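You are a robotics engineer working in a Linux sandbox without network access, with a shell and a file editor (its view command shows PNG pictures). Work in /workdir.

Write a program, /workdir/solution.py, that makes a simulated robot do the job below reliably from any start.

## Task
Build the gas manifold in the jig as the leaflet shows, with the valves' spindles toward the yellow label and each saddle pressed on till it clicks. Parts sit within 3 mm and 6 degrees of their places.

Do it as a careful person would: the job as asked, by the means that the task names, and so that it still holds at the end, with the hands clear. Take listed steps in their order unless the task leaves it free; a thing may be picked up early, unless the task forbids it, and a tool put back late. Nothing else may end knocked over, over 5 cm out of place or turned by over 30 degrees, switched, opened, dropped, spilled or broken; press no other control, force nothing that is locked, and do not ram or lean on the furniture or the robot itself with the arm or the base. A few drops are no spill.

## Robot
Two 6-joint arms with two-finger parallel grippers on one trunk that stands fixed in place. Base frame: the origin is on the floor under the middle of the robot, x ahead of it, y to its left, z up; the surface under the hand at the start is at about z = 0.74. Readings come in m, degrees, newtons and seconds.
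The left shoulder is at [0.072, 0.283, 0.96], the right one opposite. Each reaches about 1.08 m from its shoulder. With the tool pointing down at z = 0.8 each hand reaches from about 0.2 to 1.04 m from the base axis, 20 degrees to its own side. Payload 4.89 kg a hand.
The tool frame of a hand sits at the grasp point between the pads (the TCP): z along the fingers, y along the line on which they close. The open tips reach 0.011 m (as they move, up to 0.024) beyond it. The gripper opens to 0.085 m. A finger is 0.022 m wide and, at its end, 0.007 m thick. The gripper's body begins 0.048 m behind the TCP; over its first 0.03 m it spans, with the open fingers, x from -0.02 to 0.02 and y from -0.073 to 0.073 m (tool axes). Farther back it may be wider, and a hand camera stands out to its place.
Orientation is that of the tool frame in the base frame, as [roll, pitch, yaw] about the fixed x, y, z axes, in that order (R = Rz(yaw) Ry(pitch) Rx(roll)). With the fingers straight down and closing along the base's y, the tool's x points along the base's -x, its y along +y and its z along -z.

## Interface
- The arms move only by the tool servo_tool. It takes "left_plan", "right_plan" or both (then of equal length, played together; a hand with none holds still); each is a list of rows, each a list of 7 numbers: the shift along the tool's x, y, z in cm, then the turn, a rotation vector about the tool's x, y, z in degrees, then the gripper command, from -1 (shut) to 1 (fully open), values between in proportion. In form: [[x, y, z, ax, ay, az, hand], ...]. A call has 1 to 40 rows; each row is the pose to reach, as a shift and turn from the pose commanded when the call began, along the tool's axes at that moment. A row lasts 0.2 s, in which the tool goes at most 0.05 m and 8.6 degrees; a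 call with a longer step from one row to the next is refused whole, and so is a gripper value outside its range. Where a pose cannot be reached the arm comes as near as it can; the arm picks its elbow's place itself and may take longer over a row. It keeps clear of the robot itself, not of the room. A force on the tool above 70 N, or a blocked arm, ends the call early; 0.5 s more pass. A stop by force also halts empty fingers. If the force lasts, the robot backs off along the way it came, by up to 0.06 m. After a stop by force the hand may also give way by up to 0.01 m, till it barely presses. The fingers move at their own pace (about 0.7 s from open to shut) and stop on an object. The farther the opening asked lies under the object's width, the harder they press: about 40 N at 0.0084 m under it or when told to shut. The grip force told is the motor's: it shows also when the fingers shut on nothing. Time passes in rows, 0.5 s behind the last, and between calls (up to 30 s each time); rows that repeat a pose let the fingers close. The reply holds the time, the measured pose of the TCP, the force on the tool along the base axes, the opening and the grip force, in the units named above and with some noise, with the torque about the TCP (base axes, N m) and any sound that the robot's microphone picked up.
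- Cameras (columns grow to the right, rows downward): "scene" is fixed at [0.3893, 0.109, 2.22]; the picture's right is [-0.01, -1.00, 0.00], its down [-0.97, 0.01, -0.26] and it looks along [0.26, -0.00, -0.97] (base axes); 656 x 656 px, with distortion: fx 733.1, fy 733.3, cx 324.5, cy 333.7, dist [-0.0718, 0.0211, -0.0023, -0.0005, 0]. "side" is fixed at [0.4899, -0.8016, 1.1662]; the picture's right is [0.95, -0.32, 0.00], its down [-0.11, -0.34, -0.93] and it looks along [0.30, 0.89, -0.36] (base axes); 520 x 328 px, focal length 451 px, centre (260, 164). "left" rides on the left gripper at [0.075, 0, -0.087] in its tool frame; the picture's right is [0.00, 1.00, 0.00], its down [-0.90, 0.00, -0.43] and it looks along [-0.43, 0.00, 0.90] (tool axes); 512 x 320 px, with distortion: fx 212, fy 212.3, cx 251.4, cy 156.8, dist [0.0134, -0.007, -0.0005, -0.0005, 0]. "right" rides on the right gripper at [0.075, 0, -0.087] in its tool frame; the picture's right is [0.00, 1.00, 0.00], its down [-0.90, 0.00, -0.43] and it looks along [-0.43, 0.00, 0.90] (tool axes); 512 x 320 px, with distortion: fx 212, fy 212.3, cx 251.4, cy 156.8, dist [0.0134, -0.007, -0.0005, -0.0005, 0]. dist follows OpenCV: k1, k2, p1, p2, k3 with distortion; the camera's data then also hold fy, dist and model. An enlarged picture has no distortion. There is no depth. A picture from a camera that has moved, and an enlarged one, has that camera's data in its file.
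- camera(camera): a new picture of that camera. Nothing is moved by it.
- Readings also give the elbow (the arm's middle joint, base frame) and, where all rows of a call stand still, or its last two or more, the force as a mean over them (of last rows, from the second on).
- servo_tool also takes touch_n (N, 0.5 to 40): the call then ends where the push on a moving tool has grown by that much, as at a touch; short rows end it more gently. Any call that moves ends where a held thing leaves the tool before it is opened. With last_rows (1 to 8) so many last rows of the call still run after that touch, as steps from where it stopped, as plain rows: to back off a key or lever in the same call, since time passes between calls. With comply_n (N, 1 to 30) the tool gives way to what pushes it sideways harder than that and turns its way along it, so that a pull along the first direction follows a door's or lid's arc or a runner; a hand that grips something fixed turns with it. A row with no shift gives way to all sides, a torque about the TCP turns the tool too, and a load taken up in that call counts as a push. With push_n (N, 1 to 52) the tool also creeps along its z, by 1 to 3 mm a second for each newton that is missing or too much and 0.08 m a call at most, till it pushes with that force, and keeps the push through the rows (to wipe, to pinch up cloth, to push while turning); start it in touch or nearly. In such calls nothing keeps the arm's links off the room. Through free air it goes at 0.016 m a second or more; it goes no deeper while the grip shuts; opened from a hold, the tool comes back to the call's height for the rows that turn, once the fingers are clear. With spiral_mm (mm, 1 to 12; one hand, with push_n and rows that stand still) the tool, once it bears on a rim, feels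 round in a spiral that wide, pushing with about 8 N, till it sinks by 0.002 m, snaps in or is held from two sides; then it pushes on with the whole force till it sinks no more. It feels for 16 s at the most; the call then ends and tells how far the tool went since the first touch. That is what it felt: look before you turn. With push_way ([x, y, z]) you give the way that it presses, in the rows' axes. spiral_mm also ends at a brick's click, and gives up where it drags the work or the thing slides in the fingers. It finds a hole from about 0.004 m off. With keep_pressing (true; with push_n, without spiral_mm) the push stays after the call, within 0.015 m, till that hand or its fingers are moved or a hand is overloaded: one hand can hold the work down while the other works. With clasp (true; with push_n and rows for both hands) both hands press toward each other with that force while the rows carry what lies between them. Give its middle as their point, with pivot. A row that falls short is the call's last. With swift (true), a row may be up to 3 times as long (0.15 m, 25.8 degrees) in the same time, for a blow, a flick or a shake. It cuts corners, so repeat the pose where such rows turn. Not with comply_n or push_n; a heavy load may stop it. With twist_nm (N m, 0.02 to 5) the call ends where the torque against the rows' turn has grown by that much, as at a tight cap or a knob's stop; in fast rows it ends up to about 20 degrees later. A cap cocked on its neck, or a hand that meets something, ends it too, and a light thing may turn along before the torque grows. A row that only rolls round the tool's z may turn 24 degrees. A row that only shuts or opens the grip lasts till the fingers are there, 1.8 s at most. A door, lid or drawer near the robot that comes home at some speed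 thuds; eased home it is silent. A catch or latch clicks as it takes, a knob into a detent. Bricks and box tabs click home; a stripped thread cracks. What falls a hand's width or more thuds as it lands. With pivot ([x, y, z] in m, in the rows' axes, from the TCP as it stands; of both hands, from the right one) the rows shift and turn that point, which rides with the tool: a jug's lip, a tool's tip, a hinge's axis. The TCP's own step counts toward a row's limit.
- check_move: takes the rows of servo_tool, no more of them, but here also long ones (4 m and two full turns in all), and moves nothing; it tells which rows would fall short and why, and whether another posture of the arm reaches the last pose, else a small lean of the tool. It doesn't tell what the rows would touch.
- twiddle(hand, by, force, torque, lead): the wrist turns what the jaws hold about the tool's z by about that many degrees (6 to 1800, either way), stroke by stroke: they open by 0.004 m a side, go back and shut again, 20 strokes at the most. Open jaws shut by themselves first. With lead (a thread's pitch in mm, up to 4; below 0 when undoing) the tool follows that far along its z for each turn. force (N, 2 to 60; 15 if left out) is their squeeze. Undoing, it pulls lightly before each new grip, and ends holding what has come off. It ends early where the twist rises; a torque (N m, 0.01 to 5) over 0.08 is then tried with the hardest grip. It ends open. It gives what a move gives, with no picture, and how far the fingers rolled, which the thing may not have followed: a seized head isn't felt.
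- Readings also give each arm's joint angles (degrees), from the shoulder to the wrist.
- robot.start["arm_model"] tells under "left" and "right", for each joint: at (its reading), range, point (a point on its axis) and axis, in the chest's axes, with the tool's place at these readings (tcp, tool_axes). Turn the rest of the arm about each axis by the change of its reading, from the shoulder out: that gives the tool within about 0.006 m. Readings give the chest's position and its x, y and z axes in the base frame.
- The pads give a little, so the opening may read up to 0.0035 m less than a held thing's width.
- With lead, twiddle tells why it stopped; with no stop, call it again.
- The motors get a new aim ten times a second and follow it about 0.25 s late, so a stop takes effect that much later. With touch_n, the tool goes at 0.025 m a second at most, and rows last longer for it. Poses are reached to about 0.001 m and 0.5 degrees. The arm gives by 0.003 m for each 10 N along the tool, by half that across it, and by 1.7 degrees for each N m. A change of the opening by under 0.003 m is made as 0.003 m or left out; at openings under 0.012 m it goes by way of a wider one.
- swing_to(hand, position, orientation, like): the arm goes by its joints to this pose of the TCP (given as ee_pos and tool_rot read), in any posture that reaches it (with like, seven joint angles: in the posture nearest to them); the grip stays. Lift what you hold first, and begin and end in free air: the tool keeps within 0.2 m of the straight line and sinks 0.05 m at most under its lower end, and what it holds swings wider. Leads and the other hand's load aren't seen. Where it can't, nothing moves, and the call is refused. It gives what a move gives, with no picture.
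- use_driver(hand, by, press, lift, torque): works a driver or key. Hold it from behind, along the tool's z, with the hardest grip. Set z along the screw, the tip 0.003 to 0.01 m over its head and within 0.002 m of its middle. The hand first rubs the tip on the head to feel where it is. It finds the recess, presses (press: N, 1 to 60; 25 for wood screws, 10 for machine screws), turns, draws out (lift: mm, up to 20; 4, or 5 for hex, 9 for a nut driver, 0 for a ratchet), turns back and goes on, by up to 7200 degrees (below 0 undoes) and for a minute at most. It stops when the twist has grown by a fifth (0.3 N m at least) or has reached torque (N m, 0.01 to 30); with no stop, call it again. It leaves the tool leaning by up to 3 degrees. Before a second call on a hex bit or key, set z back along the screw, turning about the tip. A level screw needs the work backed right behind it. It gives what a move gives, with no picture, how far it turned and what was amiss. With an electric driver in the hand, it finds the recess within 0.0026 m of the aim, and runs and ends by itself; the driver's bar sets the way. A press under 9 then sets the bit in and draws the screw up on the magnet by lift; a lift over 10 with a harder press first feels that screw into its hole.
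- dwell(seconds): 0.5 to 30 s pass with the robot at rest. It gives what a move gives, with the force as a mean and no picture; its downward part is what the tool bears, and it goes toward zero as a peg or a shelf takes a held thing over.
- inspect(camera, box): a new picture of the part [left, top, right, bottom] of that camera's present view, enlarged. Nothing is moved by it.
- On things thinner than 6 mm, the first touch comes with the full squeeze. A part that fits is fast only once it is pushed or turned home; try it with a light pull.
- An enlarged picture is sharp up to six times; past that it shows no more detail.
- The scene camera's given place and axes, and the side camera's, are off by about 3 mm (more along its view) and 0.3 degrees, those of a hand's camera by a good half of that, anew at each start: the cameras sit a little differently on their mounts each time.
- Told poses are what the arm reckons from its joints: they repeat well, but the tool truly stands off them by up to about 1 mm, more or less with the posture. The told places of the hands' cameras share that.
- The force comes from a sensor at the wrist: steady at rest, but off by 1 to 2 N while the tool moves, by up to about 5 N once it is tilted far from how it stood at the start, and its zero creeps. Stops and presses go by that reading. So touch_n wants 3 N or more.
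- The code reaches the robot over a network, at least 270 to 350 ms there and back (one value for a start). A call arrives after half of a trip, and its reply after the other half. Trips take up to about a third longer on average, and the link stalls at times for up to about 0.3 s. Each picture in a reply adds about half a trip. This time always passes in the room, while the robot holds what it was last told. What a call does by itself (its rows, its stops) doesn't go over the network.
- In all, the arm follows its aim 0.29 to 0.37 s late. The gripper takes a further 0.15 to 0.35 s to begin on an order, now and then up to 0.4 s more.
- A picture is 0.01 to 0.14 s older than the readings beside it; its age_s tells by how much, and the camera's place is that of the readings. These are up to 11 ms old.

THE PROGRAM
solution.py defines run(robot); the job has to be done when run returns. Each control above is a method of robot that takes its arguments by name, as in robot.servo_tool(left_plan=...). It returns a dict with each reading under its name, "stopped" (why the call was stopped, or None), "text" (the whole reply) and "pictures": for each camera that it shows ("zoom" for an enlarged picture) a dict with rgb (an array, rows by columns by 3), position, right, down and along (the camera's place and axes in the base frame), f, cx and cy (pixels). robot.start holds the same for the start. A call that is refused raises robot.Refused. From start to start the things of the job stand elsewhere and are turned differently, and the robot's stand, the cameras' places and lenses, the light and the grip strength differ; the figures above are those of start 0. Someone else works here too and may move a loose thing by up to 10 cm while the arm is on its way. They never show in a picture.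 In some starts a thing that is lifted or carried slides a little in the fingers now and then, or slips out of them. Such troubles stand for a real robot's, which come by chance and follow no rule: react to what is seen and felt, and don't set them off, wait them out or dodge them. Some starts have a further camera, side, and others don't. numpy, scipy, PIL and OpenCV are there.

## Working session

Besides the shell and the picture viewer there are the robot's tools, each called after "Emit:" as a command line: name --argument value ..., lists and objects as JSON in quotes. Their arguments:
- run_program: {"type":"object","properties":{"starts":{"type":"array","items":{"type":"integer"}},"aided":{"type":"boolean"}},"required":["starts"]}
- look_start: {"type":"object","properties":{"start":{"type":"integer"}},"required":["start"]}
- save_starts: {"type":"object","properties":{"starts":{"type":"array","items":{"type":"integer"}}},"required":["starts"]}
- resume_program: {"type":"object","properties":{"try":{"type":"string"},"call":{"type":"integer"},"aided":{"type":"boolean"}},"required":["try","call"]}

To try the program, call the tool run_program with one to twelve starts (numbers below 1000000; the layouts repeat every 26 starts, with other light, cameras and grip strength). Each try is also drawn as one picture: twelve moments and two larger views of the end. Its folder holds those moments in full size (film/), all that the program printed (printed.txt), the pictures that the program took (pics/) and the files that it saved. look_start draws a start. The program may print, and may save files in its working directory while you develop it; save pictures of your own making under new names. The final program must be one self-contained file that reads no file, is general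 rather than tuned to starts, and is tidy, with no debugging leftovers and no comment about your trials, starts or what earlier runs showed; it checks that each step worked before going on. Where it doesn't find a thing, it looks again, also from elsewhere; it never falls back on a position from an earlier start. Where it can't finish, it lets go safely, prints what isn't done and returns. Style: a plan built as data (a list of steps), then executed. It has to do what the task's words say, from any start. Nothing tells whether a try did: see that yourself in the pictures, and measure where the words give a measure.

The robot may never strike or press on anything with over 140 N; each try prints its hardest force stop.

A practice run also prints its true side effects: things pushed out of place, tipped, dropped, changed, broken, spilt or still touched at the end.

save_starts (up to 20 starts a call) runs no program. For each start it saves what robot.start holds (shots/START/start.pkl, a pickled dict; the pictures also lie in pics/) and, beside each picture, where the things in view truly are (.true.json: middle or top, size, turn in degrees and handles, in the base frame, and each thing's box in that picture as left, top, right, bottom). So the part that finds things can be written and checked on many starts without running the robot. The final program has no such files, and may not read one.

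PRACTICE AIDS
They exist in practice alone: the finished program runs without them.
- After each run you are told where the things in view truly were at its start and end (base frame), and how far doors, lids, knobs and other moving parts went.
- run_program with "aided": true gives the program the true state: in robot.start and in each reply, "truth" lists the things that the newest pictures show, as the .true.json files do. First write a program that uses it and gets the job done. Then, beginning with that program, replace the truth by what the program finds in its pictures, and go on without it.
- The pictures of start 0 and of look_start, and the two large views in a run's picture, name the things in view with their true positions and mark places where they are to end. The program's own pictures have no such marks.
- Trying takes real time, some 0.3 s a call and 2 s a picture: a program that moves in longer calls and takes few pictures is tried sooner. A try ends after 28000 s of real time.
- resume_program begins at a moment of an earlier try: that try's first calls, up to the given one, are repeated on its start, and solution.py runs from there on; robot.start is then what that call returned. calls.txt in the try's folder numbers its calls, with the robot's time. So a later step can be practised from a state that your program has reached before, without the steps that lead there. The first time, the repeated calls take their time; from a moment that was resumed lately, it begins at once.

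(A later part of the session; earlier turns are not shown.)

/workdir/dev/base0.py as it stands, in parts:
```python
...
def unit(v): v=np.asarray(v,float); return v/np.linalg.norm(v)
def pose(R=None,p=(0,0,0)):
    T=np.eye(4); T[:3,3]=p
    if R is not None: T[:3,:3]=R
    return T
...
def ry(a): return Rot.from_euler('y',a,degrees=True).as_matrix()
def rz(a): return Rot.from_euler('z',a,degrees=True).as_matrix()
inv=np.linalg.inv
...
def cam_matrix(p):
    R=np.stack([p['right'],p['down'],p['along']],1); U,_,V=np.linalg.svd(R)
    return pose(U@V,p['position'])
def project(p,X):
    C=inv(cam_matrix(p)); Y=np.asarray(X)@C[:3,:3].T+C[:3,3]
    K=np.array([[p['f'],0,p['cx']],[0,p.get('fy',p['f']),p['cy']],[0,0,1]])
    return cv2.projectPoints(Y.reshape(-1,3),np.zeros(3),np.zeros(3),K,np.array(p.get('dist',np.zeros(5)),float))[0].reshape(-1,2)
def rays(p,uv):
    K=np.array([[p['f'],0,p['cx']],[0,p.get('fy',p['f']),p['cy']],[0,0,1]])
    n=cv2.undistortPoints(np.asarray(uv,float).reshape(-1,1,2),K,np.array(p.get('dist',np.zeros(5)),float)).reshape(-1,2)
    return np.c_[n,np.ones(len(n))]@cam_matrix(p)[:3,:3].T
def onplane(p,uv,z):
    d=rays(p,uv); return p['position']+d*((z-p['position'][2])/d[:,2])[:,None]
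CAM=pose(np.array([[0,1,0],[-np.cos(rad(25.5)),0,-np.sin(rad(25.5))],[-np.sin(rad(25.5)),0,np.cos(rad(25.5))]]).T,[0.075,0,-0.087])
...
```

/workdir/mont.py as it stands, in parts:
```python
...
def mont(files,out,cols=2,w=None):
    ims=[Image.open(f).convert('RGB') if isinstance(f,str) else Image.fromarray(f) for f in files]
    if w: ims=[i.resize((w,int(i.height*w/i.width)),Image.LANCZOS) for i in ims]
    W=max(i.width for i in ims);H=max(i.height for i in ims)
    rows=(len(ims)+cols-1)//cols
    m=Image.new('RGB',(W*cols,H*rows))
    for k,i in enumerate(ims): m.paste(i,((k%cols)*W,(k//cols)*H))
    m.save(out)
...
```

View /workdir/v/a.png

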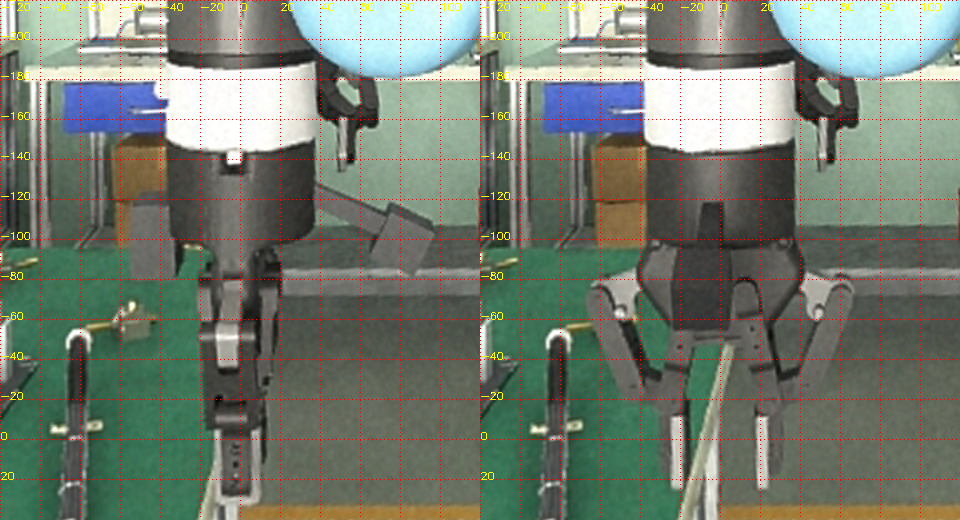

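View /workdir/v/b.png

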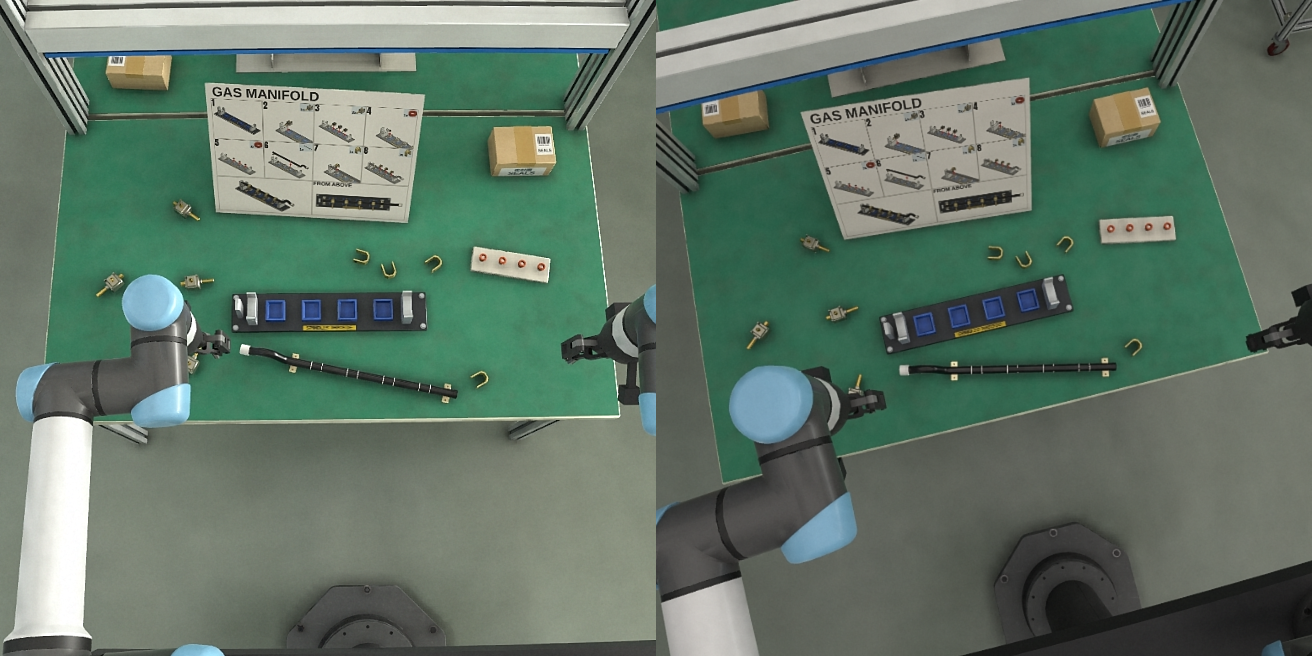

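```bash
cd /workdir; cat > dev/t3.py <<'EOF'
import sys; sys.path.insert(0,'/workdir/dev')
from base0 import *
def tri(obs):
    A=np.zeros((3,3));b=np.zeros(3)
    for p,uv in obs:
        d=unit(rays(p,[uv])[0]); M=np.eye(3)-np.outer(d,d); A+=M;b+=M@p['position']
    X=np.linalg.solve(A,b); return X,[np.round(project(p,[X])[0]-uv,1) for p,uv in obs]
if __name__=='__main__':
  P=[pickle.load(open(f'shots/{s}/start.pkl','rb'))['pictures'] for s in (0,26)]
  a,b=P[0]['scene'],P[1]['scene']
  for u,v in [((205,83),(145,112)),((425,95),(373,78)),((216,212),(188,240)),((408,222),(375,210)),((88,134),(43,189)),((566,128),(504,88))]:
    print(tri([(a,u),(b,v)]))
  r=rays(b,[(2,109),(535,2)]); n=np.cross(*r)
  for u in [(44,54),(611,50)]:
    d=rays(a,[u])[0]; t=((b['position']-a['position'])@n)/(d@n); print('beam',a['position']+t*d)
  print(onplane(a,[(100,421),(617,416),(46,362),(590,120),(490,176),(552,176)],0.74).round(3))
  S={p['name']:p for r in('005','006') for p in pickle.load(open(f'runs/{r}_start0/shots.pkl','rb'))}
  def T(name,*obs):
    X,e=tri([(S[n],uv) for n,uv in obs]); print(name,(X*1000).round(1),np.abs(e).max())
  T('nest top near left',('nest_0_-15',(381,42)),('nest_0_30',(901-512,105)))
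  T('nest top far left',('nest_0_-15',(377,258)),('nest_0_30',(882-512,227)))
  T('nest top near right',('nest_0_-15',(179,41)),('nest_0_30',(685-512,104)))
  T('nest in near left',('nest_0_-15',(363,60)),('nest_0_30',(880-512,116)))
  T('post cheek top near outer',('stop_0_-15',(781-512,371-320)),('stop_0_30',(1290-1024,491-320)))
  T('post cheek top near inner',('stop_0_-15',(704-512,371-320)),('stop_0_30',(1210-1024,491-320)))
  T('post cheek top far outer',('stop_0_-15',(779-512,601-320)),('stop_0_30',(1288-1024,603-320)))
  T('stop top far',('stop_0_-15',(875-512,548-320)),('stop_0_30',(1374-1024,607-320)))
  T('stop top near',('stop_0_-15',(877-512,446-320)),('stop_0_30',(1382-1024,562-320)))
  T('plate far left',('stop_0_-15',(891-512,588-320)),('stop_0_30',(1396-1024,478-320)))
  T('hole',('valve_63_-25.5',(320,156)),('valve_63_30',(834-512,273)),('valve_-27_30',(252,552-320)),('valve_-117_30',(694-512,593-320)))
  T('spindle tip',('valve_63_-25.5',(46,156)),('valve_63_30',(545-512,154)),('valve_-117_30',(985-512,475-320)))
  T('ear',('valve_63_-25.5',(234,233)),('valve_63_30',(747-512,258)))
  T('foot hole',('pipeR_-12_-25.5',(768-512,415-320)),('pipeR_-12_35',(1282-1024,412-320)),('pipeR_78_30',(325,769-640)))
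  T('foot hole',('pipeR_-12_-25.5',(768-512,542-320)),('pipeR_78_30',(196,769-640)))
  T('foot hole2',('pipeL_-12_-25.5',(618-520,124)),('pipeL_-12_35',(1123-1040,74)))
  T('cap end',('pipeL_-12_-25.5',(911-520,162)),('pipeL_-12_35',(1431-1040,172)))
  T('cap start',('pipeL_-12_-25.5',(857-520,162)),('pipeL_-12_35',(1377-1040,172)))
  T('hump',('pipeL_-12_-25.5',(765-520,161)),('pipeL_-12_35',(1282-1040,200)))
  T('closed end',('pipeR_-12_-25.5',(676-512,478-320)),('pipeR_-12_35',(1189-1024,480-320)))
  T('seal',('seal_0_0',(765-512,809-640)),('seal_0_35',(1274-1024,821-640)))
EOF
python3 dev/t3.py
```

```text
(array([1.07375279, 0.29285669, 1.20355531]), [array([-0.9,  1.5]), array([ 0.6, -1.9])])
(array([ 1.22701975, -0.10277061,  0.93084789]), [array([0. , 0.4]), array([-0.1, -0.4])])
(array([0.9879058 , 0.31608947, 0.90958122]), [array([-1.7, -0.6]), array([1.9, 0.2])])
(array([ 1.0450044 , -0.0818683 ,  0.70858341]), [array([-1.2,  1.7]), array([ 0.9, -1.8])])
(array([1.14744872, 0.56874269, 0.93395925]), [array([0., 0.]), array([-0., -0.])])
(array([ 1.27069643, -0.45916355,  0.72385673]), [array([-0.2,  1.6]), array([-0. , -1.6])])
beam [1.27491464 0.63989958 1.01657652]
beam [ 1.59070404 -0.66004776  0.58235559]
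[[ 0.606  0.565  0.74 ]
 [ 0.603 -0.495  0.74 ]
 [ 0.73   0.687  0.74 ]
 [ 1.286 -0.512  0.74 ]
 [ 1.145 -0.269  0.74 ]
 [ 1.144 -0.409  0.74 ]]
nest top near left [807.3 230.3 764.2] 1.4
nest top far left [851.1 230.4 764. ] 1.2
nest top near right [807.1 190.7 764.3] 1.2
nest in near left [810.8 226.8 764.1] 1.0
post cheek top near outer [800.5 266.9 799.9] 0.1
post cheek top near inner [800.5 248.8 799.9] 0.5
post cheek top far outer [857.3 266.7 799.8] 0.0
stop top far [841.2 288.9 808.8] 0.5
stop top near [817.  288.7 808.9] 0.6
plate far left [870.6 302.2 748.1] 0.0
hole [716.7 385.8 776.3] 8.1
spindle tip [758.9 364.1 754. ] 6.7
ear [735.4 390.7 766.2] 0.8
foot hole [ 639.6 -137.   742.3] 1.9
foot hole [ 668.7 -143.5  742.3] 0.6
foot hole2 [706.  173.9 742.6] 0.7
cap end [744.6 281.6 775.2] 0.3
cap start [740.6 262.5 775.2] 0.0
hump [733.2 229.5 786.8] 2.2
closed end [ 649.8 -160.5  751.2] 1.1
seal [ 920.7 -354.3  764.4] 0.8
```

```bash
cd /workdir; cat > dev/fit0.py <<'EOF'
import sys; sys.path.insert(0,'/workdir/dev'); sys.path.insert(0,'/workdir')
from base0 import *
from scipy.spatial import ConvexHull
from scipy.ndimage import gaussian_filter1d
import itertools
def box(x,y,z): return np.array(list(itertools.product(x,y,z)),float)
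def pm(a): return (-a,a)
def lathe(axis,rings,at=(0,0),n=24,phase=0):
    a=np.arange(n)*2*np.pi/n+phase
    P=np.concatenate([np.c_[np.full(n,h),at[0]+r*np.cos(a),at[1]+r*np.sin(a)] for h,r in rings])
    return P[:,{'x':[0,1,2],'y':[1,0,2],'z':[1,2,0]}[axis]]
def prism(axis,span,poly):
    P=np.array([(h,*p) for h in span for p in poly],float)
    return P[:,{'x':[0,1,2],'y':[1,0,2],'z':[1,2,0]}[axis]]
class Shape:
    def __init__(s,solids):
        s.V=np.concatenate(solids)/1000; s.planes=[]; E=[];N=[];I=[];o=0
        for k,P in enumerate(solids):
            h=ConvexHull(P/1000); s.planes.append(np.unique(h.equations.round(7),axis=0))
            for f,(tri,nb) in enumerate(zip(h.simplices,h.neighbors)):
                for c in range(3):
                    g=nb[c]
                    if g>f and h.equations[f,:3]@h.equations[g,:3]<0.9999:
                        E.append(o+np.delete(tri,c)); N.append([h.equations[f,:3],h.equations[g,:3]]); I.append(k)
            o+=len(P)
        s.E=np.array(E); s.N=np.array(N); s.I=np.array(I); s.sharp=(s.N[:,0]*s.N[:,1]).sum(1)<0.9
    def hidden(s,X,eye):
        hid=np.zeros(len(X),bool); D=eye-X; D/=np.linalg.norm(D,axis=1)[:,None]
        for H in s.planes:
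            a=X@H[:,:3].T+H[:,3]+2e-5; b=D@H[:,:3].T+1e-12; t=-a/b
            hid|=np.maximum(np.where(b<0,t,0).max(1),0)<np.where(b>0,t,9).min(1)
        return hid
    def outline(s,eye,step):
        A,B=s.V[s.E[:,0]],s.V[s.E[:,1]]
        front=np.einsum('ekj,ej->ek',s.N,eye-A)>0
        sil=front[:,0]!=front[:,1]
        e=np.flatnonzero(sil|(front[:,0]&s.sharp)); L=np.linalg.norm(B-A,axis=1)[e]; c=np.cumsum(L)
        u=np.arange(step/2,c[-1],step); k=np.searchsorted(c,u); t=1-(c[k]-u)/L[k]; e=e[k]
        X=A[e]+(B-A)[e]*t[:,None]; ok=~s.hidden(X,eye)
        return e[ok],t[ok]
def proj(p,C,X):
    Y=(X-C[:3,3])@C[:3,:3]; return Y[:,:2]/Y[:,2:]*p['f']+[p['cx'],p['cy']]
def peaks(img,uv,n,reach):
    s=np.arange(-reach-3,reach+4); tg=n[:,::-1]*[1,-1]
    prof=sum(cv2.remap(img,(uv[:,None]+n[:,None]*s[None,:,None]+k*tg[:,None]).astype(np.float32),None,cv2.INTER_LINEAR,borderMode=cv2.BORDER_REPLICATE) for k in(-2,0,2))/3
    g=np.linalg.norm(gaussian_filter1d(prof,1.0,axis=1,order=1),axis=2)[:,2:-2]
    a,b,c=g[:,:-2],g[:,1:-1],g[:,2:]
    pk=(b>a)&(b>=c)&(b>2.5)
    return s[3:-3]+np.where(pk,0.5*(a-c)/(a-2*b+c-1e-9),0),pk*b/(b+10)
def xf(T,X): return X@T[:3,:3].T+T[:3,3]
def delta(v): return pose(Rot.from_rotvec(v[3:],degrees=True).as_matrix(),np.array(v[:3])/1000)
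def bundle(items,P,free,sigmas=(8,5,3,2,1.5,1,1),out=None,prior={}):
    """items: (pic, model(P)->solids, place(P)->T); P has cam params left0..5 right0..5"""
    def cam(p,P): return cam_matrix(p)@delta([P.get(p['cam']+str(i),0) for i in range(6)])
    P=dict(P); P0=dict(P)
    for sg in sigmas:
        rowsJ=[];obs=[];draw=[]
        cache={}
        def verts(m,k):
            if (m,k) not in cache:
                Q=dict(P)
                if k: Q[k]=Q.get(k,0)+0.02
                cache[m,k]=np.concatenate(m(Q))/1000
            return cache[m,k]
        shapes={m:Shape(m(P)) for m in set(i[1] for i in items)}
        for p,m,pl in items:
            sh=shapes[m]; C=cam(p,P); T=pl(P); eye=xf(inv(T),C[:3,3])
            e,t=sh.outline(eye,max(0.0004,4*np.linalg.norm(eye)/p['f']))
            def pts(V): return V[sh.E[e,0]]*(1-t[:,None])+V[sh.E[e,1]]*t[:,None]
            X=pts(sh.V); D=sh.V[sh.E[e,1]]-sh.V[sh.E[e,0]]
            uv=proj(p,C,xf(T,X)); tg=proj(p,C,xf(T,X+D*1e-3))-uv; n=tg[:,::-1]*[1,-1]; n/=np.linalg.norm(n,axis=1)[:,None]+1e-12
            H,W=p['rgb'].shape[:2]; ok=(uv>4).all(1)&(uv<[W-5,H-5]).all(1)
            e,t,uv,n=e[ok],t[ok],uv[ok],n[ok]
            J=[]
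            for k in free:
                Q=dict(P); Q[k]=Q.get(k,0)+0.02
                J.append(((proj(p,cam(p,Q),xf(pl(Q),pts(verts(m,k))))-uv)*n).sum(1)/0.02)
            rowsJ.append(np.array(J).T.reshape(len(uv),-1)); obs.append(peaks(p['rgb'].astype(np.float32),uv,n,int(3*sg)+2)); draw.append((p,uv))
        J=np.concatenate(rowsJ); S=np.concatenate([o[0] for o in obs]); G=np.concatenate([o[1] for o in obs]); d=np.zeros(len(free))
        lam=np.array([1/prior.get(k,3.)**2 for k in free])*10; off=np.array([P.get(k,0)-P0.get(k,0) for k in free])
        for it in range(12):
            w=G*np.exp(-0.5*((S-(J@d)[:,None])/sg)**2); sw=w.sum(1); tgt=(w*S).sum(1)/(sw+1e-9); Wt=sw/(sw+0.15)
            Hs=J.T@(J*Wt[:,None])+np.diag(lam); d=np.linalg.solve(Hs,J.T@(Wt*tgt)-lam*off)
        for k,v in zip(free,d): P[k]=P.get(k,0)+v
    sd=np.sqrt(np.diag(inv(Hs)))*2
    print('match',(Wt>0.5).mean().round(2),' '.join('%s=%.2f%s'%(k,P[k],'(%.1f)'%s if s>0.15 else '') for k,s in zip(free,sd)))
    if out:
        from mont import mont
        ims={}
        for p,uv in draw:
            im=ims.setdefault(p['name'],p['rgb'].copy())
            for u,v in uv.round().astype(int): im[v,u]=(255,0,255)
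        mont(list(ims.values()),out,3)
    return P
def placer(n,z=None): return lambda P: pose(rz(P[n+'a']),[P[n+'x']/1000,P[n+'y']/1000,P['table']/1000])
EOF
cat > dev/m1.py <<'EOF'
from fit0 import *
import json
S={p['name']:p for r in('005','006') for p in pickle.load(open(f'/workdir/runs/{r}_start0/shots.pkl','rb'))}
def valve(P):
    g=lambda k:P[k]
    s=[np.r_[box(pm(g('bx')),pm(g('by')-1),(1,g('bz')-1)),box(pm(g('bx')-1),pm(g('by')),(1,g('bz')-1)),box(pm(g('bx')-1),pm(g('by')-1),(0,g('bz')))],
       prism('x',pm(g('ox')),[(-g('oy'),g('bz')),(g('oy'),g('bz')),(g('oy'),g('oz1')),(-g('oy'),g('oz1')),(g('oy2'),g('oz')),(-g('oy2'),g('oz'))]),
       lathe('z',[(g('oz'),g('sr')),(g('sz1'),g('sr')),(g('sz'),g('sr2'))]),lathe('z',[(g('sz')-1,g('hr')),(g('sz')+0.05,g('hr'))]),
       lathe('y',[(-g('by'),g('cr')),(-g('cy'),g('cr'))],(0,g('az'))),lathe('y',[(-g('cy'),g('pr')),(-g('py'),g('pr'))],(0,g('az'))),
       lathe('y',[(g('by'),g('nr')),(g('ny'),g('nr'))],(0,g('az')),6)]
    for a in(-1,1):
        for b in(-1,1):
            s.append(prism('y',(b*g('ey0'),b*g('ey1')),[(a*g('ex0'),g('bz')),(a*g('ex1'),g('bz')),(a*g('ex1'),g('ez')),(a*g('ex2'),g('ez')),(a*g('ex0'),g('ez1'))]))
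    return s
VP=dict(bx=13,by=15,bz=20,ox=12,oy=10,oz1=23,oy2=8.4,oz=26,sr=4.3,sz1=33,sz=36,sr2=3,hr=2.1,cr=5.5,cy=21,az=13,pr=3.25,py=46,nr=4.9,ny=24,ey0=10,ey1=14,ex0=9,ex1=13,ez=26,ex2=11.5,ez1=22)
def jig(P):
    g=lambda k:P[k]
    s=[box(pm(g('Lx')),pm(g('Ly')),(0,g('Lz')))]
    for c in np.array([-1.5,-.5,.5,1.5])*75:
        s.append(box((c-g('Nx'),c+g('Nx')),pm(g('Ny')),(g('Lz'),g('Nf'))))
        for a in(-1,1):
            w=lambda o:[(a*o,g('Nf')),(a*o,g('Nz')),(a*(o-g('Nt')),g('Nz')),(a*(o-g('Nw')),g('Nc')),(a*(o-g('Nw')),g('Nf'))]
            s.append(prism('x',(c-g('Nx'),c+g('Nx')),w(g('Ny'))))
            s.append(prism('y',pm(g('Ny')),[(c+u,v) for u,v in w(g('Nx'))]))
    for a in(-1,1):
        sp=(a*g('Px')-g('Pw'),a*g('Px')+g('Pw'))
        s.append(box(sp,pm(g('Py')),(g('Lz'),g('Pz'))))
        for b in(-1,1):
            s.append(prism('x',sp,[(b*g('Py'),g('Pz')),(b*g('Py'),g('Pt')),(b*g('Py2'),g('Pt')),(b*g('Py1'),g('Pc')),(b*g('Py1'),g('Pz'))]))
    s.append(prism('y',pm(g('Sy')),[(-g('Sx0'),g('Lz')),(-g('Sx1'),g('Lz')),(-g('Sx1'),g('Sz')),(-g('Sx2'),g('Sz')),(-g('Sx0'),g('Sc'))]))
    return s
JP=dict(Lx=204,Ly=41,Lz=8,Nx=19.8,Ny=21.9,Nf=15,Nz=24,Nt=3.5,Nw=6,Nc=20,Px=160,Pw=9,Py=28.5,Pz=44,Pt=60,Py2=25,Py1=20.6,Pc=53,Sy=12,Sx0=181,Sx1=191,Sz=69,Sx2=187,Sc=62)
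if __name__=='__main__':
    P=dict(table=740,va=63,vx=717,vy=386.5,ja=-90,jx=829.5,jy=98,**VP,**JP)
    IV=[(S[n],valve,placer('v')) for n in S if n.startswith(('valve_63','valve_-27','valve_-117'))]
    IJ=[(S[n],jig,placer('j')) for n in S if n.startswith(('nest','stop')) and n not in('nest_0_-25.5','nest_-90_20','nest_70_10','stop_0_-25.5','stop_-90_20','stop_70_10')]
    L=['left%d'%i for i in range(6)]; pr={'left%d'%i:(2 if i<3 else 0.2) for i in range(6)}
    P=bundle(IV+IJ,P,L+['va','vx','vy','ja','jx','jy'],sigmas=(10,8,6,4,3,2),prior=pr)
    P=bundle(IV+IJ,P,L+['va','vx','vy','ja','jx','jy','table']+[k for k in VP if k not in('sz',)]+list(JP),sigmas=(5,4,3,2,1.5,1),prior=pr)
    bundle(IV+IJ[:2]+IJ[-3:],P,['va'],sigmas=(1,),out='/workdir/v/a.png')
    json.dump(P,open('/workdir/dev/P1.json','w'))
EOF
cd dev; time python3 m1.py
```

```text
match 0.87 left0=0.64 left1=0.09 left2=2.03 left3=0.00 left4=0.07 left5=-0.04 va=62.56 vx=716.77 vy=386.16 ja=-90.18 jx=828.97 jy=98.50
match 0.79 left0=0.64 left1=0.73 left2=3.44 left3=0.08 left4=0.06 left5=0.00 va=62.65 vx=716.95 vy=386.31 ja=-90.17 jx=829.03 jy=98.35 table=740.41 bx=13.08 by=14.73 bz=19.98 ox=11.06 oy=10.04 oz1=24.44 oy2=8.32 oz=26.05 sr=4.03 sz1=33.63 sr2=1.98 hr=2.01 cr=5.42 cy=20.69 az=14.00 pr=3.19 py=45.70 nr=4.84 ny=23.63 ey0=9.46 ey1=13.55 ex0=8.64 ex1=12.55 ez=26.02 ex2=10.98 ez1=22.21 Lx=204.62 Ly=40.60 Lz=8.17 Nx=19.66 Ny=21.64 Nf=16.03 Nz=24.01 Nt=3.56 Nw=6.12 Nc=19.84 Px=160.23 Pw=8.99 Py=27.98 Pz=43.89 Pt=59.05 Py2=24.67 Py1=20.71 Pc=53.07 Sy=12.04 Sx0=180.89 Sx1=191.00 Sz=67.81 Sx2=184.87 Sc=62.64(0.5)
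match 0.78 va=62.65
real	0m5.759s
user	0m6.654s
sys	0m0.132s
```

View /workdir/v/a.png

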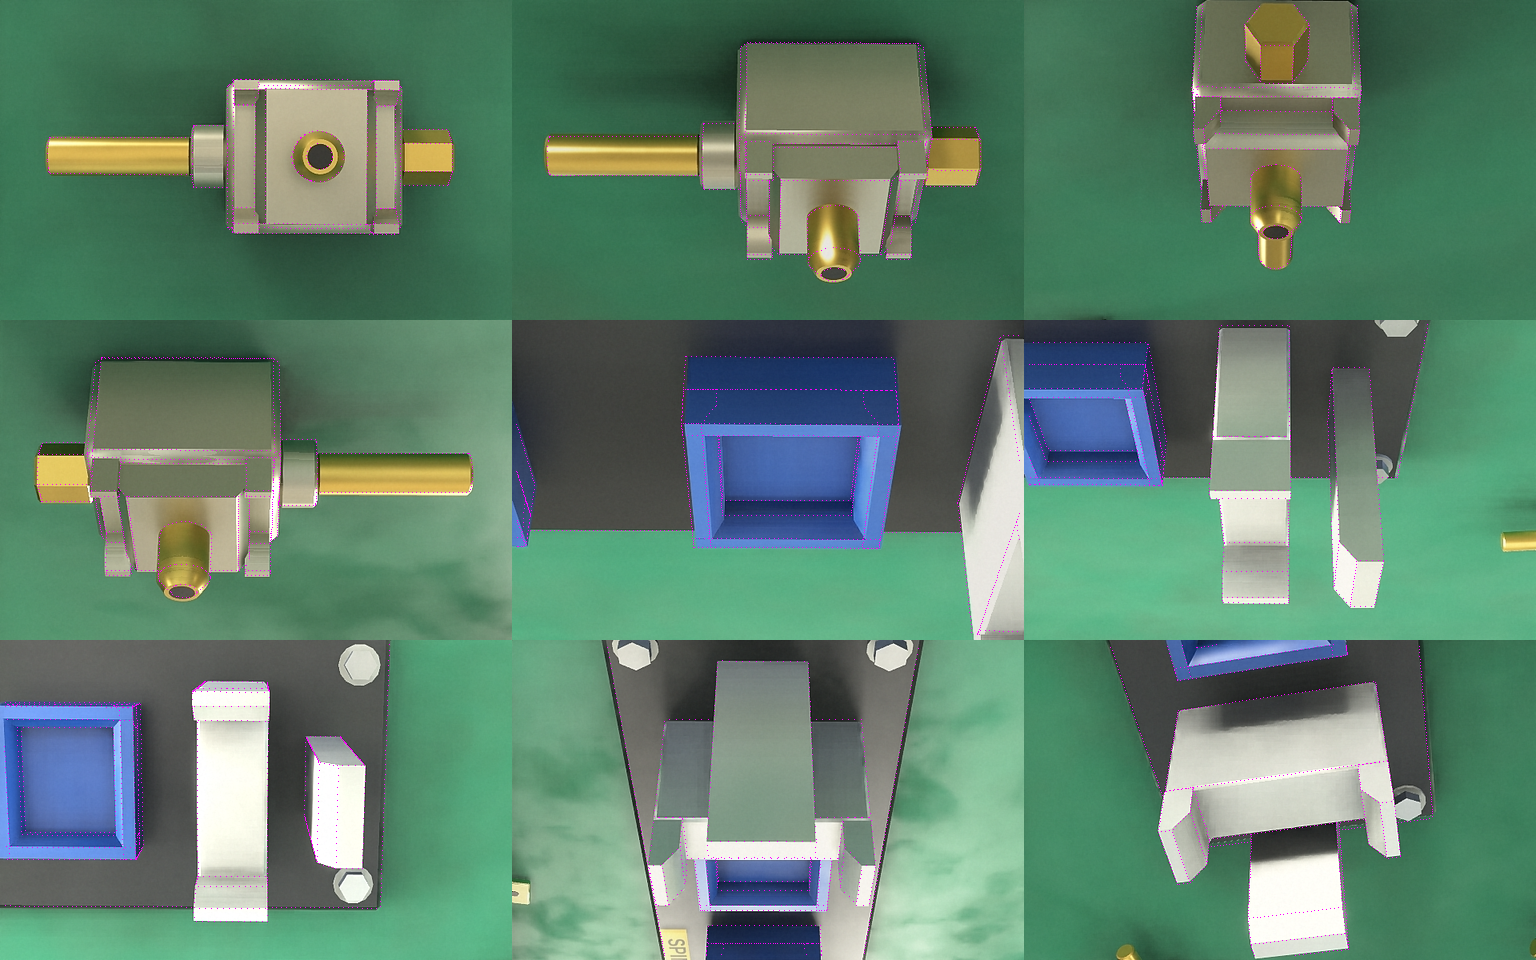

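```bash
cd /workdir/dev; cat > m2.py <<'EOF'
from m1 import *
P=json.load(open('P1.json'))
def saddle(P):
    g=lambda k:P[k]
    # frame: x along the pipe, z up, legs' tips at z=0
    o=[(g('do'),0),(g('do'),g('dz1')),(g('do2'),g('dz2')),(g('do3'),g('dz3'))]
    i=[(g('di'),g('dc')),(g('di'),g('iz1')),(g('di2'),g('iz2')),(g('di3'),g('iz3'))]
    s=[]
    for a in(-1,1):
        m=lambda L:[(a*u,v) for u,v in L]
        s.append(prism('x',pm(g('dw')),m([o[0],o[1],i[1],i[0],(g('dt'),0)])))
        s.append(prism('x',pm(g('dw')),m([o[1],o[2],i[2],i[1]])))
        s.append(prism('x',pm(g('dw')),m([o[2],o[3],i[3],i[2]])))
        s.append(box(pm(g('wx')),(a*g('do'),a*(g('do')+0.06)),(g('wz0'),g('wz1'))))
    s.append(prism('x',pm(g('dw')),[o[3],i[3],(-i[3][0],i[3][1]),(-o[3][0],o[3][1])]))
    return s
print(onplane(S['sad_17_-25.5'],[(339,49),(372,219),(340,57),(324,69),(372,212),(356,205),(195,80),(166,91),(145,135),(160,213),(198,248),(228,247),(200,98),(162,144),(176,203),(228,228)],0.756)@rz(119)*1000-(np.array([0.682,-0.208,0.756])@rz(119))*1000)
EOF
python3 m2.py; python3 - <<'EOF'
import pickle,cv2,numpy as np
S={p['name']:p for p in pickle.load(open('/workdir/runs/005_start0/shots.pkl','rb'))}
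a=cv2.resize(S['sad_17_-25.5']['rgb'][30:270,130:390],None,fx=3,fy=3,interpolation=cv2.INTER_CUBIC)
b=cv2.resize(S['seal_0_0']['rgb'][100:220,190:320],None,fx=6,fy=6,interpolation=cv2.INTER_CUBIC)
cv2.imwrite('/workdir/v/a.png',np.hstack([a,b])[...,::-1])
EOF
```

```text
[[ 15.45899009  13.97905171   0.        ]
 [ 14.91136026 -12.51971729   0.        ]
 [ 15.35050762  12.74994835   0.        ]
 [ 12.56993338  11.47123622   0.        ]
 [ 15.13717996 -11.4723739    0.        ]
 [ 12.96948542  -9.90899542   0.        ]
 [ -7.086544    13.99067262   0.        ]
 [-11.78176041  13.28117119   0.        ]
 [-16.34539245   7.37474186   0.        ]
 [-16.61843087  -4.7828113    0.        ]
 [-12.06059106 -11.24704526   0.        ]
 [ -7.5383324  -12.06513704   0.        ]
 [ -6.91927121  11.13575698   0.        ]
 [-14.09141609   5.47900523   0.        ]
 [-13.90068918  -3.80253384   0.        ]
 [ -6.92504089  -9.22172986   0.        ]]
```

View /workdir/v/a.png

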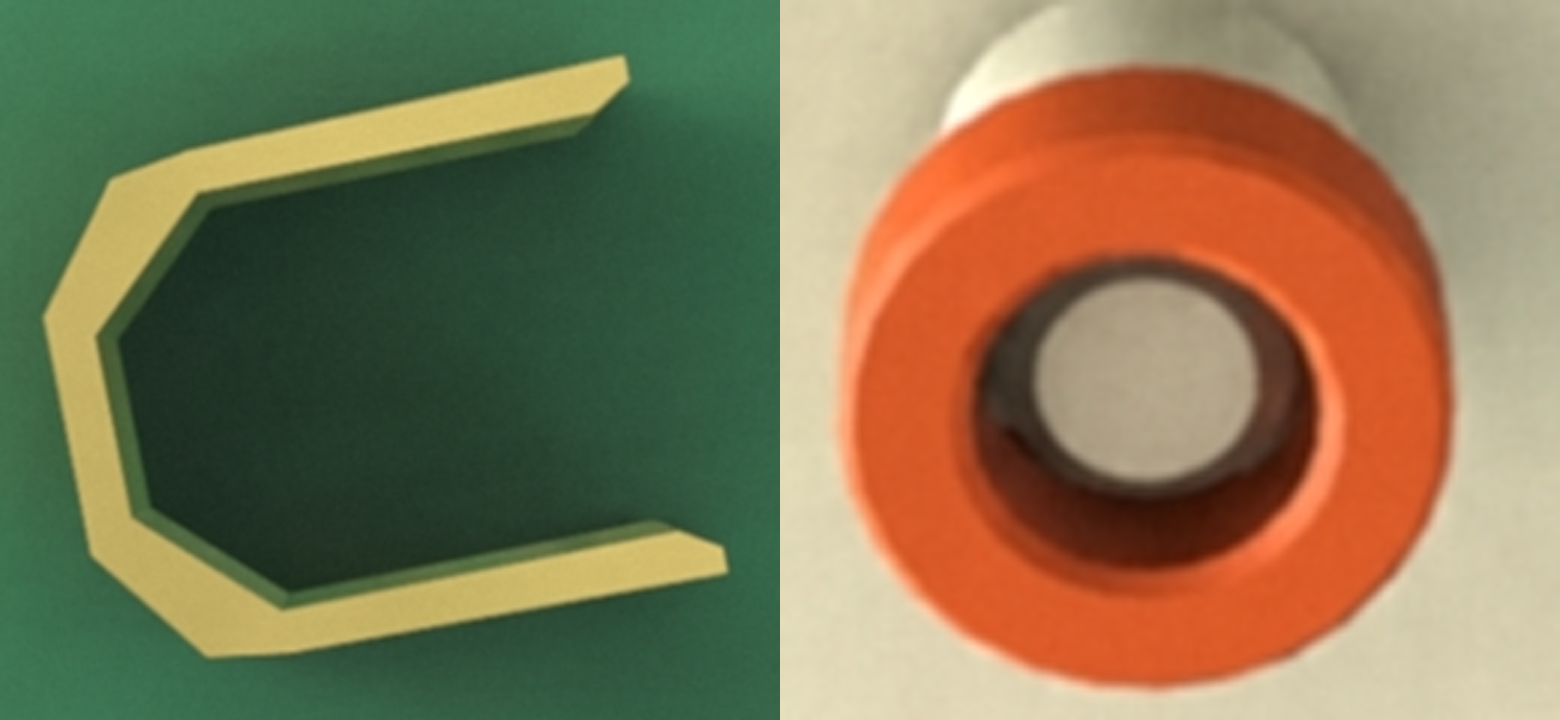

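```bash
cd /workdir/dev; cat > m2.py <<'EOF'
from m1 import *
P=json.load(open('P1.json'))
def saddle(P):
    g=lambda k:P[k]
    o=[(g('do0'),0),(g('do'),g('dz1')),(g('do2'),g('dz2')),(g('do3'),g('dz3'))]
    i=[(g('di0'),g('dc')),(g('di'),g('iz1')),(g('di2'),g('iz2'))]
    s=[]
    for a in(-1,1):
        m=lambda L:[(a*u,v) for u,v in L]
        s.append(prism('x',pm(g('dw')),m([o[0],o[1],i[1],i[0],(g('dt'),0)])))
        s.append(prism('x',pm(g('dw')),m([o[1],o[2],o[3],i[2],i[1]])))
        s.append(box(pm(g('wx')),(a*(g('do0')-0.3),a*(g('do0')+0.06)),(g('wz0'),g('wz1'))))
    s.append(prism('x',pm(g('dw')),[o[3],i[2],(-i[2][0],i[2][1]),(-o[3][0],o[3][1])]))
    return s
SP=dict(do0=13.2,do=13,dz1=22.5,do2=12.3,dz2=27.1,do3=6.1,dz3=31.6,di0=10.7,dc=2.4,di=10.2,iz1=22.1,di2=4.6,iz2=29.1,dt=12.1,dw=8,wx=4,wz0=3.5,wz1=8.3)
def lying(P): return pose(rz(P['sa']),[P['sx']/1000,P['sy']/1000,P['table']/1000+0.008])@pose(ry(-90))@pose(None,[0,0,-0.0158])
def seal(P):
    s=[];n=24
    for k in range(n):
        s.append(np.array([(r*np.cos(a),r*np.sin(a),z) for a in(k*2*np.pi/n,(k+1)*2*np.pi/n) for r in(P['ri'],P['ro']) for z in (P['r0'],P['r1'])]))
    return s
RP=dict(ri=4.5,ro=8,r0=20,r1=25)
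def pipe(P):
    g=lambda k:P[k]
    at=(0,g('pz'))
    s=[lathe('x',[(-g('pe'),g('per')),(-g('pe2'),g('per'))],at),lathe('x',[(-g('pe2'),g('pR')),(165,g('pR'))],at),lathe('x',[(g('c0'),g('cR')),(g('c1'),g('cR'))],(0,g('cz')))]
    for c in np.array([-1.5,-.5,.5,1.5])*75:
        for a in(-1,1): s.append(lathe('x',[(c+a*g('b0'),g('pR')+0.08),(c+a*g('b1'),g('pR')+0.08)],at))
    for x in(-g('f0'),g('f1')):
        s.append(box((x-g('fw'),x+g('fw')),pm(g('fl')),(0,g('ft'))))
        for a in(-1,1): s.append(lathe('z',[(g('ft')-1,g('fr')),(g('ft')+0.05,g('fr'))],(x,a*g('fh'))))
    return s
PP=dict(pz=11,pe=180,per=8.9,pe2=171.5,pR=8.3,c0=252,c1=271,cR=10.5,cz=35,b0=10,b1=11.5,f0=160,f1=160,fw=6.7,fl=20,ft=2,fr=1.7,fh=14.8)
if __name__=='__main__':
    P.update(SP);P.update(RP);P.update(PP); P.update(sa=-61,sx=681.6,sy=-208.8,ra=0,rx=920.7,ry=-354.3,pa=78,px=688,py=16.2,table=740)
    IS=[(S[n],saddle,lying) for n in S if n.startswith('sad')]
    IR=[(S[n],seal,placer('r')) for n in S if n.startswith('seal')]
    S6={p['name']:p for p in pickle.load(open(f'/workdir/runs/006_start0/shots.pkl','rb'))}
    IP=[(S[n],pipe,placer('p')) for n in S if n.startswith('pipeR')]+[(S6[n],pipe,placer('p')) for n in S6 if n.startswith('pipe')]
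    IJ=[(S[n],jig,placer('j')) for n in S if n.startswith('post')]
    L=['right%d'%i for i in range(6)]; pr={'right%d'%i:(2 if i<3 else 0.2) for i in range(6)}
    f=L+['sa','sx','sy','rx','ry','pa','px','py','jx','jy']
    P=bundle(IS+IR+IP+IJ,P,f,sigmas=(10,8,6,4,3,2),prior=pr)
    P=bundle(IS+IR+IP+IJ,P,f+['table']+list(SP)+list(RP)+[k for k in PP if k!='f0'],sigmas=(5,4,3,2,1.5,1),prior=pr)
    bundle(IS[:2]+IR[1:]+IP[:1]+IP[3:6]+IJ[:2],P,['sa'],sigmas=(1,),out='/workdir/v/a.png')
    json.dump(P,open('/workdir/dev/P2.json','w'))
    T=inv(placer('p')(P)); 
    for n,uvs in [('pipeL_-12_35',[(1130-1040,116),(1170-1040,120),(1200-1040,144),(1230-1040,182),(1260-1040,199),(1290-1040,199),(1320-1040,190),(1350-1040,176)])]:
        p=S6[n]; d=rays(p,uvs)@T[:3,:3].T; o=xf(T,p['position']); print(((o+d*(-o[1]/d[:,1:2]))*1000).round(1)[:,[0,2]].tolist())
EOF
python3 m2.py
```

```text
match 0.69 right0=-1.09 right1=-0.20 right2=5.20 right3=-0.02 right4=0.24 right5=0.06 sa=-65.09 sx=681.21 sy=-209.08 rx=920.36 ry=-354.89 pa=77.87 px=687.80 py=15.97 jx=830.27 jy=98.71
match 0.68 right0=-0.57 right1=0.59 right2=5.70 right3=0.14 right4=0.13 right5=-0.02 sa=-61.89 sx=680.44 sy=-206.78 rx=920.69 ry=-354.63 pa=77.90 px=687.69 py=15.98 jx=830.23 jy=98.54 table=740.08 do0=12.19 do=13.04 dz1=20.65 do2=12.97 dz2=24.85(0.4) do3=11.78 dz3=28.73 di0=10.50 dc=12.29(0.4) di=10.67 iz1=19.23 di2=9.64 iz2=22.87 dt=12.33 dw=8.05 wx=4.00(1.9) wz0=1.12(0.3) wz1=8.30(1.9) ri=4.85 ro=7.57 r0=20.03 r1=25.04 pz=11.26 pe=179.74 per=8.95 pe2=170.98 pR=8.12 c0=251.70 c1=269.52(0.2) cR=10.07 cz=35.50(0.2) b0=10.15 b1=11.38 f1=159.61 fw=6.60 fl=19.64 ft=2.33 fr=1.58 fh=14.47
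match 0.65 sa=-61.73
[[158.9, 11.1], [174.4, 12.9], [186.6, 23.5], [198.6, 39.5], [209.7, 46.3], [220.4, 46.3], [231.2, 42.6], [242.2, 36.9]]
```

View /workdir/v/a.png

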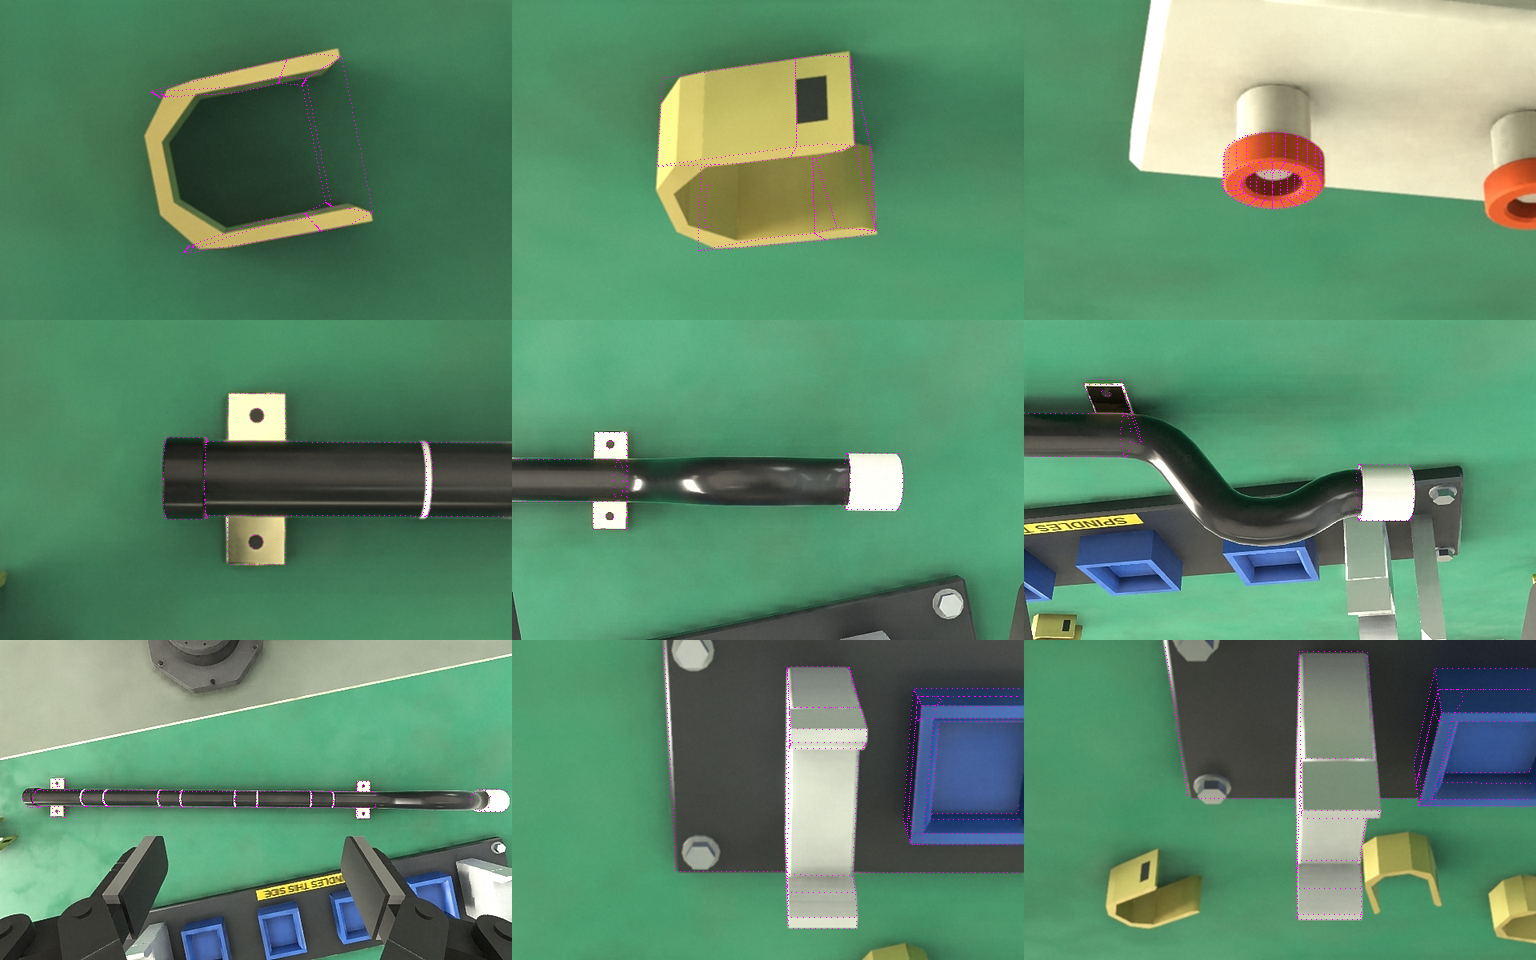

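```bash
cd /workdir/dev; sed -i 's/sa=-61,/sa=119,/; s/RP=dict(ri=4.5,ro=8/RP=dict(ri=4.4,ro=7.6/' m2.py; python3 m2.py; python3 - <<'EOF'
from m2 import *
P=json.load(open('P2.json'))
# fingers in the tool frame
def fing(w):
    def m(P):
        h=w*500; tip=11+np.sqrt(57.5**2-(h-5.7)**2)-44+P['dtip']
        return [box(pm(P['fx']),(a*(h+P['fy0']),a*(h+P['fy1'])),(tip-P['fl'],tip)) for a in(-1,1)]
    return m
I=[]
for n in S:
    if n.startswith('fing'):
        p=S[n]; TT=cam_matrix(p)@inv(CAM)
        I.append((p,fing(p['width']),(lambda TT:lambda P:TT@delta([P['ux'],P['uy'],0,0,0,0]))(TT)))
P.update(dtip=0,fx=11,fy0=1,fy1=7.5,fl=37.5,ux=0,uy=0)
P=bundle(I,P,['dtip','ux','uy'],sigmas=(5,4,3,2))
P=bundle(I,P,['dtip','ux','uy','fx','fy0','fy1','fl'],sigmas=(3,2,1,1),out='/workdir/v/b.png')
im=cv2.imread('/workdir/v/b.png'); cv2.imwrite('/workdir/v/b.png',cv2.resize(np.hstack([im[50:310,:180],im[50:310,612:930],im[50:310,1170:1400]]),None,fx=2,fy=2))
EOF
```

```text
match 0.83 right0=-0.90 right1=0.23 right2=3.86 right3=0.09 right4=0.22 right5=0.03 sa=118.30 sx=681.60 sy=-209.02 rx=920.39 ry=-354.59 pa=77.85 px=687.78 py=16.10 jx=830.14 jy=98.92
match 0.76 right0=-0.69 right1=0.61 right2=5.45 right3=0.14 right4=0.16 right5=-0.00 sa=118.31 sx=681.82 sy=-209.33 rx=920.70 ry=-354.65 pa=77.90 px=687.69 py=15.96 jx=830.19 jy=98.57 table=740.19 do0=13.08 do=12.68 dz1=21.98 do2=12.08 dz2=26.11 do3=6.00 dz3=30.79 di0=10.53 dc=2.50 di=10.62 iz1=21.94 di2=4.67 iz2=28.70 dt=11.96 dw=8.05 wx=4.03 wz0=3.43 wz1=7.94 ri=4.86 ro=7.57 r0=19.92 r1=24.95 pz=11.16 pe=179.72 per=8.96 pe2=170.97 pR=8.14 c0=251.70 c1=269.54(0.2) cR=10.04 cz=35.40(0.2) b0=11.25 b1=11.31 f1=159.62 fw=6.62 fl=19.62 ft=2.18 fr=1.59 fh=14.50
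match 0.74 sa=118.33
[[158.9, 11.0], [174.4, 12.7], [186.6, 23.4], [198.7, 39.4], [209.7, 46.2], [220.4, 46.1], [231.2, 42.5], [242.2, 36.8]]
match 0.77 dtip=1.63 ux=-1.90 uy=-0.23
match 0.62 dtip=-3.08(0.2) ux=-0.02 uy=-0.37 fx=10.86 fy0=0.01 fy1=6.71 fl=34.32(0.2)
```

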